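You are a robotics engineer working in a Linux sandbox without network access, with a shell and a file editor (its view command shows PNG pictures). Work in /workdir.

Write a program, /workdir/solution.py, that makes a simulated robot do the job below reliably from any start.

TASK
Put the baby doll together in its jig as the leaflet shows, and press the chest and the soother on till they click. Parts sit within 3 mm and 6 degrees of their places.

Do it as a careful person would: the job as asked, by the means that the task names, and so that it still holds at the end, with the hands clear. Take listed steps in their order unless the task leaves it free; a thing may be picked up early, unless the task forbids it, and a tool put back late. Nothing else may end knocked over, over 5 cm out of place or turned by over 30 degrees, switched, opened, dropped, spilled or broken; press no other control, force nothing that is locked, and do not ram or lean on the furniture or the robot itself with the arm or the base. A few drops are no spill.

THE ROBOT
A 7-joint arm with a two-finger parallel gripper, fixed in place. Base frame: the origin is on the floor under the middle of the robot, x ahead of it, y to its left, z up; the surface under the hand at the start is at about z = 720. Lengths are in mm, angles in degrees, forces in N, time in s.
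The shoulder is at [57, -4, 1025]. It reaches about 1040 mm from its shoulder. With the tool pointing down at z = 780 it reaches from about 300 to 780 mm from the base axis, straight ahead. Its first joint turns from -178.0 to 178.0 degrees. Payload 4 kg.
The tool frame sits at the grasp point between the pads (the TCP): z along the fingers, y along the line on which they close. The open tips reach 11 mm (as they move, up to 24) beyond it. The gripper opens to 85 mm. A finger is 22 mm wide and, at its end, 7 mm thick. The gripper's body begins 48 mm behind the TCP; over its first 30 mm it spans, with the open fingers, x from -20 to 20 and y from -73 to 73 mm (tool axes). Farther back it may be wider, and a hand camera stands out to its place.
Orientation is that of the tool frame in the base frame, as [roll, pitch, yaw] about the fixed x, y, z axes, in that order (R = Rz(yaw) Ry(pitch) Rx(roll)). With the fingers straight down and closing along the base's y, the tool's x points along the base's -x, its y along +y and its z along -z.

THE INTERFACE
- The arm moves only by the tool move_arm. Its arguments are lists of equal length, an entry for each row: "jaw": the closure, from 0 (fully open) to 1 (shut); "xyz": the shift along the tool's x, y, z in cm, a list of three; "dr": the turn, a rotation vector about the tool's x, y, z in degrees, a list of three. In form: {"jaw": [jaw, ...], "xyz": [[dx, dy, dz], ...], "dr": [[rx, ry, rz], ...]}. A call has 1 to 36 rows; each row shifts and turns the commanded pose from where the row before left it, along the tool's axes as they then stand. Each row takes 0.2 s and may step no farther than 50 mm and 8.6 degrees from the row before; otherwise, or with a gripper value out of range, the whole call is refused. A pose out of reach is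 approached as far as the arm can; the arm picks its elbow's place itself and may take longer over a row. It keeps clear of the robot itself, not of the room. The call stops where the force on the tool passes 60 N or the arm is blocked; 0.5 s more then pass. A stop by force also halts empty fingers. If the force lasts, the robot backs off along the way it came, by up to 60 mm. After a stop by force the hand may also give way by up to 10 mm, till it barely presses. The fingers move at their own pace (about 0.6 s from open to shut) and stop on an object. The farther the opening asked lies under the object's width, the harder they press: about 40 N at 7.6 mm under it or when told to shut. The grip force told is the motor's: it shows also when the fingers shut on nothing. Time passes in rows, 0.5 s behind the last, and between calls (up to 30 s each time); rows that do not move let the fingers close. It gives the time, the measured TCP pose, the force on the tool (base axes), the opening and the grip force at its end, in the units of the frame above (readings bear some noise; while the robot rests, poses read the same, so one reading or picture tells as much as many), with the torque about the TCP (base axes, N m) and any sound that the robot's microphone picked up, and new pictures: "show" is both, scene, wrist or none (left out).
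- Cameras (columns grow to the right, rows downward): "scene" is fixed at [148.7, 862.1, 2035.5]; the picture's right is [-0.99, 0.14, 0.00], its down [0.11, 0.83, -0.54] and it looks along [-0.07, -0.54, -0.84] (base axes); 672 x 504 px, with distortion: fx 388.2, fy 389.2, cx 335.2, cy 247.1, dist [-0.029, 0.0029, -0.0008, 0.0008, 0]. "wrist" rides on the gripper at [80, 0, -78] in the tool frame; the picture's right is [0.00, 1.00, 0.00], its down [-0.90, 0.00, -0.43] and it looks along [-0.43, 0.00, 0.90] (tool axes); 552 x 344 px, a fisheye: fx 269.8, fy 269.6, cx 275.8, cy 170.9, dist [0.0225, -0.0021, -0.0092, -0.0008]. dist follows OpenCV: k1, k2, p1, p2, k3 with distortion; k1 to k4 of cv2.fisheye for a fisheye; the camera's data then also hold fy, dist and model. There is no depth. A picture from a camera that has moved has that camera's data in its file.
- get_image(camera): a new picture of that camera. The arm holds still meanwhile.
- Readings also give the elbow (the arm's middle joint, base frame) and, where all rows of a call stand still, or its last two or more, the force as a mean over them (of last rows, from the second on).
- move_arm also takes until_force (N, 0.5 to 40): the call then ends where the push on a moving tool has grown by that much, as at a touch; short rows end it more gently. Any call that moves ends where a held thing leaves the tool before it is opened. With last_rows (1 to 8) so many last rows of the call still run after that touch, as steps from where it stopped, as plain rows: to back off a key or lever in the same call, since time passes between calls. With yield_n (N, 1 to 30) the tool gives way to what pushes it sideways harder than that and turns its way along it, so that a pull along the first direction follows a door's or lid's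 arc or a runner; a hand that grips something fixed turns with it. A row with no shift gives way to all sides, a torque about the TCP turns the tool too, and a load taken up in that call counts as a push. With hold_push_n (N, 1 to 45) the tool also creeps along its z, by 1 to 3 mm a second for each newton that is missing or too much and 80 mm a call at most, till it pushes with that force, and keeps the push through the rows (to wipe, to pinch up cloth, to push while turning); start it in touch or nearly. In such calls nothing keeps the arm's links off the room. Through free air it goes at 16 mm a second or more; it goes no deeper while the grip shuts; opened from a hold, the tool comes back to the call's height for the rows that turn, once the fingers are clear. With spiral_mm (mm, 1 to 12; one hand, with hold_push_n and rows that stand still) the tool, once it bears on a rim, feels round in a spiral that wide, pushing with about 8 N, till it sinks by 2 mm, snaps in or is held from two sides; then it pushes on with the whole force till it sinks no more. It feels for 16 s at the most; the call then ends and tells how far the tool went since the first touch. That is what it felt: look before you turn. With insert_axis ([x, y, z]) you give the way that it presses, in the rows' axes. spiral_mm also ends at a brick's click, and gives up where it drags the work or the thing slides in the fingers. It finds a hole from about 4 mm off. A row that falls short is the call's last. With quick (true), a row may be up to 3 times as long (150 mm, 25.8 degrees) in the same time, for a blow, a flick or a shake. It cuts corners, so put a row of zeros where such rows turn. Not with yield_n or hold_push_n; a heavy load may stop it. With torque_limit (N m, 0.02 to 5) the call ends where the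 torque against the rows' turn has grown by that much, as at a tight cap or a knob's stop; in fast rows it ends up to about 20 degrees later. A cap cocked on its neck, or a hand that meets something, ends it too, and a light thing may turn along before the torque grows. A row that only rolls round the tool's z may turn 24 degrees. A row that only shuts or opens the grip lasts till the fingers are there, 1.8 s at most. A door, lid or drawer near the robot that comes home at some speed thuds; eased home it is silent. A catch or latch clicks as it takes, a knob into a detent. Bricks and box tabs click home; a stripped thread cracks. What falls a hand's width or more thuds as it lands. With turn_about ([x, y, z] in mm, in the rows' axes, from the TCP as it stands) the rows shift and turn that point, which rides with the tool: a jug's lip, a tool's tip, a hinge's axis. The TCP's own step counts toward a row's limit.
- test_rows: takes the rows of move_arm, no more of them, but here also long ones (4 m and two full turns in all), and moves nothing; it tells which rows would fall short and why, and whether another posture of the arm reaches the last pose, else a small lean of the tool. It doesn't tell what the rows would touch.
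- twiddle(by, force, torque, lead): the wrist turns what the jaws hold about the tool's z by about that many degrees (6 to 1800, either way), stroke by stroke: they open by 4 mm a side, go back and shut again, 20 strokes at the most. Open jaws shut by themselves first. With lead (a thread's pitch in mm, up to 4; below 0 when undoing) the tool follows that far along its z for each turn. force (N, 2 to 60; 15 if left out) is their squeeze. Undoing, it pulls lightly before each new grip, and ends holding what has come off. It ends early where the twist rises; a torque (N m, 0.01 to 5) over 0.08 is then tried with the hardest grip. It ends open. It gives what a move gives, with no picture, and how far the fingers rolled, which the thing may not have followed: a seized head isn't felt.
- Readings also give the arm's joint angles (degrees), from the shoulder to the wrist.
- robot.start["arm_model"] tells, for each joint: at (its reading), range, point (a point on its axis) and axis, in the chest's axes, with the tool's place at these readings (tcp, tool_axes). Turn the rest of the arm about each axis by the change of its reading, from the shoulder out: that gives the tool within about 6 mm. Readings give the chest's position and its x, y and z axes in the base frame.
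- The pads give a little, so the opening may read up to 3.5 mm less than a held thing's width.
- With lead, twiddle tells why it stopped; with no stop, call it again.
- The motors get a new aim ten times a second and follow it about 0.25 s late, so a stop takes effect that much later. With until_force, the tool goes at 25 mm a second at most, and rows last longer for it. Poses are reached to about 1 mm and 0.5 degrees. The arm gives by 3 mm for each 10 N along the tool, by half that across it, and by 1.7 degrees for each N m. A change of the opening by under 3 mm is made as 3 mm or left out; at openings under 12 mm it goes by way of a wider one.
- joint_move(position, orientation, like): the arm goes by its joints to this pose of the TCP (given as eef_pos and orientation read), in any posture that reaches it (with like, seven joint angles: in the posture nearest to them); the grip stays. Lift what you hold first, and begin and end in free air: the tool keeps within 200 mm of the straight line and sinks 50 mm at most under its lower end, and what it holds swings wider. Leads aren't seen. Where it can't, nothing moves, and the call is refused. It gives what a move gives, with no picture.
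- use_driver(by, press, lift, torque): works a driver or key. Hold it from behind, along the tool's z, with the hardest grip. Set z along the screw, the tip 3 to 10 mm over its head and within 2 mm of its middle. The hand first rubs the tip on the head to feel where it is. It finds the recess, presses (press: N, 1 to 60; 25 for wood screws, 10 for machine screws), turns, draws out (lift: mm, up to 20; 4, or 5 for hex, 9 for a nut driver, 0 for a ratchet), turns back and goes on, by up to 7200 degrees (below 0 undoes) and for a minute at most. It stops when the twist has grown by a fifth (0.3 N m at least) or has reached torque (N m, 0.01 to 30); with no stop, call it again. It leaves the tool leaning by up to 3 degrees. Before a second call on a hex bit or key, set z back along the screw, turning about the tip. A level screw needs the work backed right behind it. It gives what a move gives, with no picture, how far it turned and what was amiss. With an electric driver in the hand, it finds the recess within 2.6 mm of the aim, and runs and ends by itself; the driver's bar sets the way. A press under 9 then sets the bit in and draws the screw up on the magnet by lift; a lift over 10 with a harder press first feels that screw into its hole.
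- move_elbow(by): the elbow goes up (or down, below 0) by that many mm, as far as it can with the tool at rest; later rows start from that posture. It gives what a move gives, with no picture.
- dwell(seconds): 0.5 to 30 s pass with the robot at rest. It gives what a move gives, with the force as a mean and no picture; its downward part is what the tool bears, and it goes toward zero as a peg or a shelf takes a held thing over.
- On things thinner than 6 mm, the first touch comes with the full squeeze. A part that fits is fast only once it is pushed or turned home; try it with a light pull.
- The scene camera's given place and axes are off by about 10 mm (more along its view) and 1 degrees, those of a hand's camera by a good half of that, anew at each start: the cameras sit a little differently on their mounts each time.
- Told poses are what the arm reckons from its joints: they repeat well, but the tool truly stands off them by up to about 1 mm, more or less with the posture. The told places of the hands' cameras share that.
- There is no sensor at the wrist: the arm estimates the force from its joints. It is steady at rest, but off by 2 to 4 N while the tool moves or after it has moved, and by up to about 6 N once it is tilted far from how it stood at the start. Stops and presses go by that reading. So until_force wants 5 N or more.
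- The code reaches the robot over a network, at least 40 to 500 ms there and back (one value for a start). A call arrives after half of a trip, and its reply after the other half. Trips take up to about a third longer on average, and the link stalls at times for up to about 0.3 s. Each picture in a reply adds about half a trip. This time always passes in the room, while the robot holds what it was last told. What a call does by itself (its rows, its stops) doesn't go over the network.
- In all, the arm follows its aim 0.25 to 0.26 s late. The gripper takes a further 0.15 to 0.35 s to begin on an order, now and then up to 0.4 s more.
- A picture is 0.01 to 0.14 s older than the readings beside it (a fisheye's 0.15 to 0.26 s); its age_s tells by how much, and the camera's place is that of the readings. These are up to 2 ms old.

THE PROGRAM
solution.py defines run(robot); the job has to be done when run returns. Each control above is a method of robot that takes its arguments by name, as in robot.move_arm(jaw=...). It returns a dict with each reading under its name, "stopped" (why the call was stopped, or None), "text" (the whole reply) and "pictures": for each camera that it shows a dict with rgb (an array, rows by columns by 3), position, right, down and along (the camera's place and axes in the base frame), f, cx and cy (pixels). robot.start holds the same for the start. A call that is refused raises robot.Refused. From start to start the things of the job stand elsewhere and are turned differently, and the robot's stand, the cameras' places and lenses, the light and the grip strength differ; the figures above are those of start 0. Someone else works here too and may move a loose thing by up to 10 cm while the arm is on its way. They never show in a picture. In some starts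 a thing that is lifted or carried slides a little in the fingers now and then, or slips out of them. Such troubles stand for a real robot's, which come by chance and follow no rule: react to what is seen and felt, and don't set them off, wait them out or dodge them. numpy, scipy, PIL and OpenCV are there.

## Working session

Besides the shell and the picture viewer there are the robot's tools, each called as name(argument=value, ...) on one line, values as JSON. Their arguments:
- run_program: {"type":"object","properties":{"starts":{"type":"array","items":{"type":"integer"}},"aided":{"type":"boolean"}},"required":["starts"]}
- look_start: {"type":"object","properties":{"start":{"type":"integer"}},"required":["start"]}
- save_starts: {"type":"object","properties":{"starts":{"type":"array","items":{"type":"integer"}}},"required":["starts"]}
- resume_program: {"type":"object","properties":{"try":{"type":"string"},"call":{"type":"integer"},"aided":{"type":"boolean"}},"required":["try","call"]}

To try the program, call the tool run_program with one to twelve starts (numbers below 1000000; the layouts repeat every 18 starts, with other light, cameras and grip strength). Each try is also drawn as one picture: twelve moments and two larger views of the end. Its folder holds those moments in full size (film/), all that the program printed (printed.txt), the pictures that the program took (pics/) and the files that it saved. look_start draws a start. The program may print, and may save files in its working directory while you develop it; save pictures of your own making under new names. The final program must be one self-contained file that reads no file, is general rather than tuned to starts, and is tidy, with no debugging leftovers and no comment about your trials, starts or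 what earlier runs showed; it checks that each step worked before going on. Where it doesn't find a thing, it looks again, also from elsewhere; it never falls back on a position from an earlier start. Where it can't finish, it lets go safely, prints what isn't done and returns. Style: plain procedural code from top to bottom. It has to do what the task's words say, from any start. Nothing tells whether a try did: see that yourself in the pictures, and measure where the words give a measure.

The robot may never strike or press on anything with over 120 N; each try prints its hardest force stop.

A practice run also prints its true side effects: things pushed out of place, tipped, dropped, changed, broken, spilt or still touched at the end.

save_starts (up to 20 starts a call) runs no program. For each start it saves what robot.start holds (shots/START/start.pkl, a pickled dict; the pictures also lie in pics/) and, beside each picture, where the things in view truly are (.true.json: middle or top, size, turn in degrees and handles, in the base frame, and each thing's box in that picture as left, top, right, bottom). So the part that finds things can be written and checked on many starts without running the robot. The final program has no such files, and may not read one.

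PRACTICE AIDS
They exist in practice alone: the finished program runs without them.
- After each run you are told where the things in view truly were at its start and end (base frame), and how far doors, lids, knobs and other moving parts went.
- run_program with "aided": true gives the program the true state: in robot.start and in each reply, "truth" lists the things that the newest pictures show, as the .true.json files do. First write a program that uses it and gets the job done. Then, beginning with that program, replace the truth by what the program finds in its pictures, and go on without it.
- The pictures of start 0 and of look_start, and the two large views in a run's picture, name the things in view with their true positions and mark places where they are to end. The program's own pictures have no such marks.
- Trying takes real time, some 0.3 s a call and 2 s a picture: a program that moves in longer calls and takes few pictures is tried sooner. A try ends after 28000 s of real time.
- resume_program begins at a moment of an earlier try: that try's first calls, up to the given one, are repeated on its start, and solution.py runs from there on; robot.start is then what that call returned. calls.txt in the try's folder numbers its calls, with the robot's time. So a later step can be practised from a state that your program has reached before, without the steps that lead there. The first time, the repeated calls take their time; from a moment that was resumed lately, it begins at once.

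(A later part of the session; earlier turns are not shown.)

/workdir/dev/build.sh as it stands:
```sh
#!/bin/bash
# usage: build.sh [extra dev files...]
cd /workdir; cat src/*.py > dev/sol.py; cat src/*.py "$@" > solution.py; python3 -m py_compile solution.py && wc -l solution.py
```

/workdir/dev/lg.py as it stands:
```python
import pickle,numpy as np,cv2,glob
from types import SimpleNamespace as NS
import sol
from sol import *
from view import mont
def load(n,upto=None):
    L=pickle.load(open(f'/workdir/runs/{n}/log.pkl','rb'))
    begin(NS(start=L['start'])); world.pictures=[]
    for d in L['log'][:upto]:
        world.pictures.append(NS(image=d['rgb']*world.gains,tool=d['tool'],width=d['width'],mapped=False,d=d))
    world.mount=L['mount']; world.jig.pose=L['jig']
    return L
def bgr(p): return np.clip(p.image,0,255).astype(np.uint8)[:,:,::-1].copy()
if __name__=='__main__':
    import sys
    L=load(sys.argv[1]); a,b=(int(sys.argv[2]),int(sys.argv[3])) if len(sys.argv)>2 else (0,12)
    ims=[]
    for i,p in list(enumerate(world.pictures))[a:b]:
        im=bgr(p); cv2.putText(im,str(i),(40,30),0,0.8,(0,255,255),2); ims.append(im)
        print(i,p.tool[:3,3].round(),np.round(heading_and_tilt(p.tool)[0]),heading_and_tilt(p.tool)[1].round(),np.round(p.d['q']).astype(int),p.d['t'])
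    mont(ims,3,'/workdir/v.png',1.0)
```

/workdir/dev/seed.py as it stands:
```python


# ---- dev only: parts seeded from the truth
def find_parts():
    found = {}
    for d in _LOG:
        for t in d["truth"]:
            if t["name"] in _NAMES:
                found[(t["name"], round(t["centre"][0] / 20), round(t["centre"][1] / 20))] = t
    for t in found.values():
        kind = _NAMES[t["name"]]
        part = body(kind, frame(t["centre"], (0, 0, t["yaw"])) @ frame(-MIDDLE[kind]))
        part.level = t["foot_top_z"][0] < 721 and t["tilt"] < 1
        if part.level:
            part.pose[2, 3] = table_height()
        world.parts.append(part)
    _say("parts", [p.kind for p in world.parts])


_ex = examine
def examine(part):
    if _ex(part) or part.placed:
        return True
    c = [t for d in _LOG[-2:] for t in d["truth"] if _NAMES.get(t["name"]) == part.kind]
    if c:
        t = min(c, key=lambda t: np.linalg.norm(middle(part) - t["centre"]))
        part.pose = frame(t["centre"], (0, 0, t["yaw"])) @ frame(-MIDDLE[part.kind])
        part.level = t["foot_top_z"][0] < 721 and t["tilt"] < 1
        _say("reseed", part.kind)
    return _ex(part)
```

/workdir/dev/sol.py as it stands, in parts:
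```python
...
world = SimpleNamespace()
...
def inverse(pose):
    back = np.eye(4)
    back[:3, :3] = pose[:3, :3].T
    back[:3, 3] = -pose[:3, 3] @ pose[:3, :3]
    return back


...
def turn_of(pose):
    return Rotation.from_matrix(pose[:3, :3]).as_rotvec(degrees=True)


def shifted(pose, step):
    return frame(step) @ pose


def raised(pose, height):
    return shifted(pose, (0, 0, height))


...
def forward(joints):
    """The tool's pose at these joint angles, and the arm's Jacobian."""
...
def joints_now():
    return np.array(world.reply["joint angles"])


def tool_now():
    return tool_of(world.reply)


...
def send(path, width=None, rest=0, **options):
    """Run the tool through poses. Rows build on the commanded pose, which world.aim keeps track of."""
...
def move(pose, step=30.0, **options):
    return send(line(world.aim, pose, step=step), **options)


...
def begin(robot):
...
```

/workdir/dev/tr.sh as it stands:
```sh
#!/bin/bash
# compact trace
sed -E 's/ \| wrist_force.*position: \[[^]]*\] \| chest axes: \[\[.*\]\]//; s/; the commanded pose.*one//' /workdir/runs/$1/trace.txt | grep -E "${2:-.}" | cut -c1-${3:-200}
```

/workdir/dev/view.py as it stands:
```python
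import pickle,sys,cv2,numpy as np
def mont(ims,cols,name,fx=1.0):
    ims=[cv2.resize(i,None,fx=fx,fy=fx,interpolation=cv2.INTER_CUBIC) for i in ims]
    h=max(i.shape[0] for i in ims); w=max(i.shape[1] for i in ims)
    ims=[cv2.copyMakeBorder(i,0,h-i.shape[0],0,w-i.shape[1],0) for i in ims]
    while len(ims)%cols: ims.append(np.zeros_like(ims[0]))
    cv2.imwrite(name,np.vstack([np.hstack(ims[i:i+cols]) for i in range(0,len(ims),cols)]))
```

```bash
cd /workdir && grep -c heard runs/010_start*/trace.txt; awk '$2>703 && $2<719' runs/010_start3/calls.txt | tr '\n' ';'; cat > dev/e5.py <<'EOF'


import pickle
def run(robot):
    L = pickle.load(open('/workdir/runs/010_start3/log.pkl', 'rb'))
    begin(SimpleNamespace(start=L['start']))
    world.robot, world.reply, world.jaw = robot, robot.start, 1.0
    world.aim = tool_now()
    print(list(robot.start.keys()), robot.start['eef_pos'])
    move(raised(world.aim, -40), step=1.5, until_force=5)
    touch, aim0, f0 = tool_now(), world.aim, np.array(world.reply["wrist_force"])
    jac = forward(joints_now())[1]; give = jac @ jac[2]; give /= give[2]
    print('touch', touch[:3, 3], f0, give.round(2))
    for k in range(20):
        drift = (tool_now() - touch)[:3, 3] * (1, 1, 0)
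        side = (np.array(world.reply["wrist_force"]) - f0) * (1, 1, 0)
        send([shifted(world.aim, -2 * give[:3] * (0.6, 0.6, 1) - 0.7 * drift + 0.3 * side)], rest=1)
        r = world.reply
        print(k, (world.aim - aim0)[:3, 3].round(1), (tool_now() - touch)[:3, 3].round(1), turn_of(tool_now() @ inverse(touch)).round(1), r["wrist_force"], r["stopped"], [l for l in r["text"].splitlines() if 'heard' in l or 'sound' in l], {k: r[k] for k in r if 'hear' in k or 'sound' in k})
        if r["wrist_force"][2] > 50 or r["stopped"]: break
    move(aim0, step=3); print((tool_now() - touch)[:3, 3].round(1), world.reply["wrist_force"], [l for l in r["text"].splitlines() if 'heard' in l])
    move(raised(aim0, 10), step=3)
    move(raised(world.aim, -20), step=1, until_force=5); print('again', (tool_now() - touch)[:3, 3].round(1))
    move(raised(aim0, 60), step=10)
    robot.get_image(camera='wrist')
EOF
dev/build.sh dev/e5.py
```

```text
runs/010_start0/trace.txt:2
runs/010_start3/trace.txt:1
349 703.5 s move_arm;350 706.0 s move_arm;351 707.4 s move_arm;352 709.3 s move_arm;353 713.4 s move_arm;354 716.5 s move_arm;1344 solution.py
```

resume_program(try="010_start3", call=384, aided=true)

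```text
start 3: the program ran to its end; ended at 818 s after 26 calls; force stops 0; side effects: none; picture: runs/011_start3/film.png
truly, at the start (base frame, mm): doll back middle [599.0, 335.0, 732.0], turned 69.0 degrees; right doll leg middle [498.0, -146.0, 736.0], turned -70.0 degrees; right doll arm middle [636.0, 234.0, 729.0], turned 100.0 degrees; left doll leg middle [638.0, -220.0, 736.0], turned -86.0 degrees; left doll arm middle [731.0, 285.0, 729.0], turned 106.0 degrees; doll head middle [465.0, 146.0, 750.0], turned -159.0 degrees; steel weight middle [823.0, -225.0, 733.0], turned -76.0 degrees; steel weight middle [692.0, -111.0, 733.0], turned 174.0 degrees; voice drum middle [765.0, -37.0, 733.0], turned 78.0 degrees; doll chest middle [523.0, 20.0, 728.0], turned 1.0 degrees; soother middle [731.0, -88.0, 728.0], turned -172.0 degrees
truly, at the end (base frame, mm): doll back middle [658.0, 43.0, 745.0], turned -91.0 degrees; right doll leg middle [639.0, -31.0, 752.0], turned -91.0 degrees; right doll arm middle [578.0, 157.0, 728.0], turned 52.0 degrees; left doll leg middle [677.0, -31.0, 752.0], turned -90.0 degrees; left doll arm middle [705.0, 80.0, 748.0], turned -91.0 degrees; doll head middle [659.0, 111.0, 756.0], turned -89.0 degrees; doll chest middle [658.0, 43.0, 760.0], turned -91.0 degrees; soother middle [659.0, 100.0, 786.0], turned 107.0 degrees; leaflet middle [910.0, 67.0, 853.0], turned -90.0 degrees; parts holder middle [738.0, -195.0, 726.0], turned -90.0 degrees
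['stopped', 'text', 'time_s', 'eef_pos', 'orientation', 'wrist_force', 'wrist_torque', 'width', 'grasp_force', 'joint angles', 'elbow', "joints allow a turn about the tool's z of", 'chest position', 'chest axes', 'truth', 'pictures', 'arm_model'] [656.8, 99.8, 842.9]
touch [658.5  99.  817.4] [ 0.1  0.2 -0.3] [ 0.55  0.12  1.    0.09 -0.58 -0.01]
0 [-0.7 -0.1 -2. ] [-1.   0.   0.1] [-0.  -0.1  0. ] [0.4, -0.4, 2.1] None [] {}
1 [-0.5 -0.5 -4. ] [-0.9 -0.2  0. ] [ 0.1 -0.2  0. ] [0.3, 0.0, 4.5] None [] {}
2 [-0.5 -0.5 -6. ] [ 0.1 -0.1 -0.3] [ 0.1 -0.3  0. ] [-0.5, -0.7, 6.6] None [] {}
3 [-1.4 -0.9 -8. ] [ 0.2  0.  -0.4] [ 0.1 -0.5  0. ] [-0.6, -1.2, 9.4] None [] {}
4 [ -2.4  -1.4 -10. ] [ 0.1 -0.3 -0.5] [ 0.1 -0.6  0. ] [0.3, 0.0, 12.1] None [] {}
5 [ -3.1  -1.4 -12. ] [-0.7 -0.3 -0.5] [ 0.1 -0.7  0. ] [0.3, -0.4, 13.0] None [] {}
6 [ -3.2  -1.5 -14. ] [-0.8 -0.3 -0.6] [ 0.1 -0.9  0. ] [0.4, -0.5, 16.2] None [] {}
7 [ -3.2  -1.7 -16. ] [-0.2 -0.3 -0.7] [ 0.1 -1.   0. ] [-0.4, -0.1, 18.6] None [] {}
8 [ -3.9  -1.7 -18. ] [ 0.  -0.3 -0.4] [ 0.2 -1.1  0. ] [-0.4, -0.5, 21.8] None [] {}
9 [ -4.7  -1.8 -20. ] [-0.1 -0.3 -0.5] [ 0.2 -1.3  0. ] [-0.7, -0.6, 24.2] None [] {}
10 [ -5.5  -2.  -22. ] [ 0.3 -0.4 -0.5] [ 0.2 -1.4  0. ] [-1.0, -1.0, 27.0] None [] {}
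11 [ -6.7  -2.2 -24. ] [-0.3 -0.2 -0.6] [ 0.2 -1.6  0. ] [-0.7, -0.4, 29.1] None [] {}
12 [ -7.4  -2.4 -26. ] [-0.8 -0.3 -0.9] [ 0.3 -1.7 -0. ] [-0.2, -0.4, 31.3] None [] {}
13 [ -7.6  -2.5 -28. ] [ 0.  -0.3 -1. ] [ 0.3 -1.8 -0. ] [0.0, -0.2, 34.8] None [] {}
14 [ -8.2  -2.6 -30. ] [-0.4 -0.3 -1. ] [ 0.3 -2.  -0. ] [0.5, -0.8, 37.7] None [] {}
15 [ -8.5  -2.8 -32. ] [ 0.1 -0.3 -1. ] [ 0.3 -2.1 -0. ] [-0.8, -0.3, 40.1] None [] {}
16 [ -9.5  -2.9 -34. ] [-0.1 -0.3 -1. ] [ 0.4 -2.3 -0. ] [-0.4, 0.0, 43.1] None [] {}
17 [-10.2  -2.9 -36. ] [-0.3 -0.3 -1.1] [ 0.4 -2.4 -0. ] [-0.1, -0.1, 45.5] None [] {}
18 [-10.7  -2.9 -38. ] [-0.1 -0.3 -1.1] [ 0.4 -2.5 -0. ] [-0.9, -0.4, 48.2] None [] {}
19 [-11.6  -3.  -40. ] [-0.1 -0.3 -1.2] [ 0.4 -2.7 -0.1] [-0.7, -1.0, 50.9] None [] {}
[-1.5  0.8  0.1] [0.4, -0.2, -0.2] []
again [-0.7  0.   0.1]
```

```bash
cd /workdir && grep -h heard runs/010_start*/trace.txt | sed -E 's/(.{60}).*(.{30}heard.{0,40}).*/\1 ... \2/' ; grep -h heard runs/009_start18/trace.txt | cut -c1-200
```

```text
[832 p81]   send {'rest': 12, 'hold_push_n': 45} STOP None [ ... ], [-0.0013, -0.0001, 1.0]] | heard: snap
[873 p86]   send {} STOP stopped in row 8: the held thing le ... ose is now the measured one ['heard: thud'] at [751.1, 54.1, 839.7] F [-0.3
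[716 p88]   send {'rest': 12, 'hold_push_n': 45} STOP None [ ... ], [-0.0013, -0.0001, 1.0]] | heard: snap
```

View /workdir/runs/011_start3/film.png

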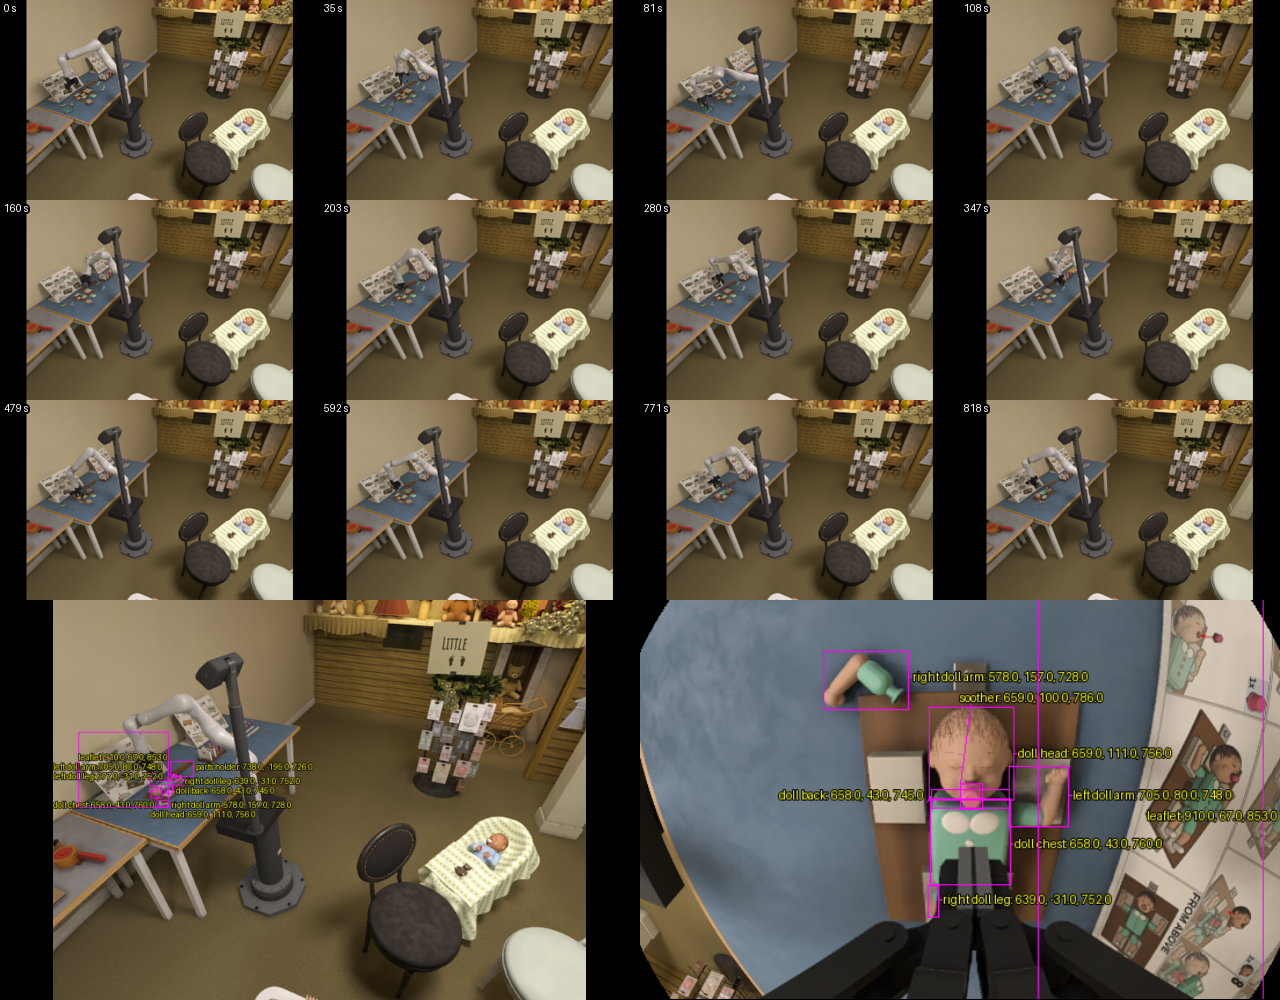

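```bash
cd /workdir
for r in 008_start0 009_start18 010_start0 010_start3; do dev/tr.sh $r "see_in_hand" 200 | sed -E 's/.*see_in_hand //; s/\] \[[^]]*\] ERR/] ERR/' | awk '{print}' | cut -c1-90 | paste - - ; echo; done; cd dev; cat > t9.py <<'EOF'
from lg import *
for n,i,name in (('010_start0',17,'doll back'),('010_start0',88,'soother'),('010_start3',58,'right doll arm'),('009_start18',17,'doll back'),('009_start18',34,'steel weight'),('009_start18',35,'steel weight')):
    L=load(n); print(n,[(t['centre'],t['foot_top_z'],t['yaw'],t['tilt']) for t in L['log'][i]['truth'] if t['name']==name])
EOF
python3 t9.py; cd ..; dev/tr.sh 009_start18 "left the" 150
```

```text
back 1 sc 0.83 mv [-0.0, 0.1, -0.0] ERR [-0.5, 0.0, -0.1] yaw 0.1 truetilt 0	weight 1 sc 0.85 mv [0.3, -0.1, -0.0] ERR [-0.1, 0.2, -0.4] yaw  truetilt 1
weight 1 sc 0.89 mv [0.0, 0.1, -0.0] ERR [0.2, -0.0, -0.1] yaw  truetilt 0	drum 1 sc 0.88 mv [-0.8, -0.2, 0.2] ERR [0.0, -0.2, 0.6] yaw  truetilt 0

weight 1 sc 0.76 mv [0.7, 0.8, -0.0] ERR [1.1, 0.0, 0.3] yaw  truetilt 1	weight 1 sc 0.79 mv [0.3, 0.4, 0.0] ERR [0.3, 0.6, -0.2] yaw  truetilt 0
drum 1 sc 0.63 mv [0.0, 0.4, -0.1] ERR [0.5, 0.4, -0.3] yaw  truetilt 0	right leg 1 sc 0.64 mv [-1.1, -0.3, 0.0] ERR [-0.1, 0.0, -0.6] yaw -1.3 truetilt 2
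left leg 1 sc 0.87 mv [0.5, 0.8, 0.0] ERR [0.7, 0.6, -0.3] yaw 0.1 truetilt 0	right arm 1 sc 0.75 mv [-0.5, 1.1, -0.0] ERR [0.0, 0.4, 0.0] yaw 2.1 truetilt 4
left arm 1 sc 0.94 mv [0.2, 0.3, 0.1] ERR [0.9, 0.3, -0.2] yaw -0.6 truetilt 1	left arm 1 sc 0.88 mv [0.1, -0.5, -0.1] ERR [-0.1, 0.7, -0.1] yaw 0.1 truetilt 1
head 1 sc 0.76 mv [0.5, -0.1, -0.0] ERR [-0.4, -0.9, -1.5] yaw 0.0 truetilt 3	chest 1 sc 0.76 mv [0.3, 0.3, -0.1] ERR [0.2, -0.2, 0.6] yaw -0.2 truetilt 0
soother 1 sc 0.76 mv [-0.5, 0.3, -0.1] ERR [-0.4, 0.4, -0.5] yaw  truetilt 0	

back 1 sc 0.88 mv [-0.1, -0.4, 0.0] ERR [0.2, -0.3, -0.3] yaw 0.1 truetilt 0	weight 1 sc 0.87 mv [0.1, -0.0, -0.0] ERR [0.0, 0.0, 1.1] yaw  truetilt 1
weight 1 sc 0.90 mv [0.2, 0.1, -0.0] ERR [-0.0, 0.1, 1.3] yaw  truetilt 1	drum 1 sc 1.00 mv [-0.8, -0.1, -0.2] ERR [-0.8, 0.2, 1.3] yaw  truetilt 0
right leg 1 sc 0.88 mv [0.1, 0.1, -0.0] ERR [0.5, 0.4, 0.3] yaw -0.4 truetilt 1	left leg 1 sc 0.80 mv [0.5, -0.1, -0.0] ERR [-0.3, 0.4, 0.9] yaw -0.4 truetilt 4
right arm 1 sc 0.94 mv [-0.5, -0.1, 0.0] ERR [1.0, 0.4, 1.2] yaw 0.4 truetilt 1	left arm 1 sc 0.94 mv [0.1, -0.1, 0.0] ERR [1.0, 0.6, 0.4] yaw -0.2 truetilt 1
left arm 1 sc 0.86 mv [-0.2, 0.1, -0.1] ERR [0.2, 0.1, 0.2] yaw -1.0 truetilt 1	head 1 sc 0.69 mv [-0.2, 1.0, 0.0] ERR [0.5, 0.5, -0.7] yaw 0.4 truetilt 2
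chest 1 sc 0.92 mv [-0.0, -0.2, 0.1] ERR [0.2, 0.0, 1.6] yaw -0.5 truetilt 1	

back 1 sc 0.93 mv [-0.4, 0.1, -0.0] ERR [-0.4, 1.1, -0.8] yaw 0.5 truetilt 0	weight 1 sc 0.69 mv [-0.3, 0.1, 0.1] ERR [-0.9, 0.7, -0.3] yaw  truetilt 1
weight 1 sc 0.92 mv [-0.6, 0.1, -0.0] ERR [-1.1, 0.4, -0.4] yaw  truetilt 0	drum 1 sc 0.99 mv [-0.1, -0.3, -0.1] ERR [-0.7, 0.3, -0.2] yaw  truetilt 0
right leg 1 sc 0.94 mv [-0.2, 0.8, -0.0] ERR [-0.3, 1.8, -0.6] yaw 0.3 truetilt 1	left leg 1 sc 0.86 mv [0.3, -0.0, -0.0] ERR [-0.9, 1.0, -0.7] yaw 0.2 truetilt 1
left arm 1 sc 1.00 mv [0.7, 0.3, 0.2] ERR [0.7, 1.3, 0.0] yaw 0.4 truetilt 0	left arm 1 sc 1.00 mv [-0.2, -0.1, -0.0] ERR [-1.5, -0.1, -1.0] yaw 0.8 truetilt 1
head 1 sc 0.77 mv [0.1, 0.3, -0.0] ERR [-0.5, 0.8, -1.6] yaw 2.5 truetilt 4	chest 1 sc 0.89 mv [0.2, -0.2, 0.0] ERR [0.0, 0.2, -0.8] yaw -0.1 truetilt 0
soother 1 sc 1.00 mv [-0.1, 0.3, -0.0] ERR [-0.3, 0.7, -0.2] yaw  truetilt 1	

010_start0 [([644.0, 215.0, 732.0], [720.0, 745.0], -159.0, 0)]
010_start0 [([758.0, 38.0, 727.0], [714.0, 740.0], -177.0, 44)]
010_start3 [([578.0, 157.0, 728.0], [714.0, 741.0], 52.0, 173)]
009_start18 [([657.0, 107.0, 746.0], [726.0, 767.0], -112.0, 13)]
009_start18 [([547.0, -29.0, 733.0], [720.0, 746.0], 113.0, 0)]
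009_start18 [([625.0, 229.0, 733.0], [720.0, 746.0], -34.0, 0), ([547.0, -29.0, 733.0], [720.0, 746.0], 113.0, 0)]
[94 p15]   send {} STOP stopped in row 14: the held thing left the tool [] at [657.4, 46.0, 787.9] F [-0.8, -2.4, 2.0] w 49.1 
[232 p33]   send {} STOP stopped in row 5: the held thing left the tool [] at [552.7, -13.2, 816.2] F [-0.2, -2.1, 0.8] w 7.1 
```

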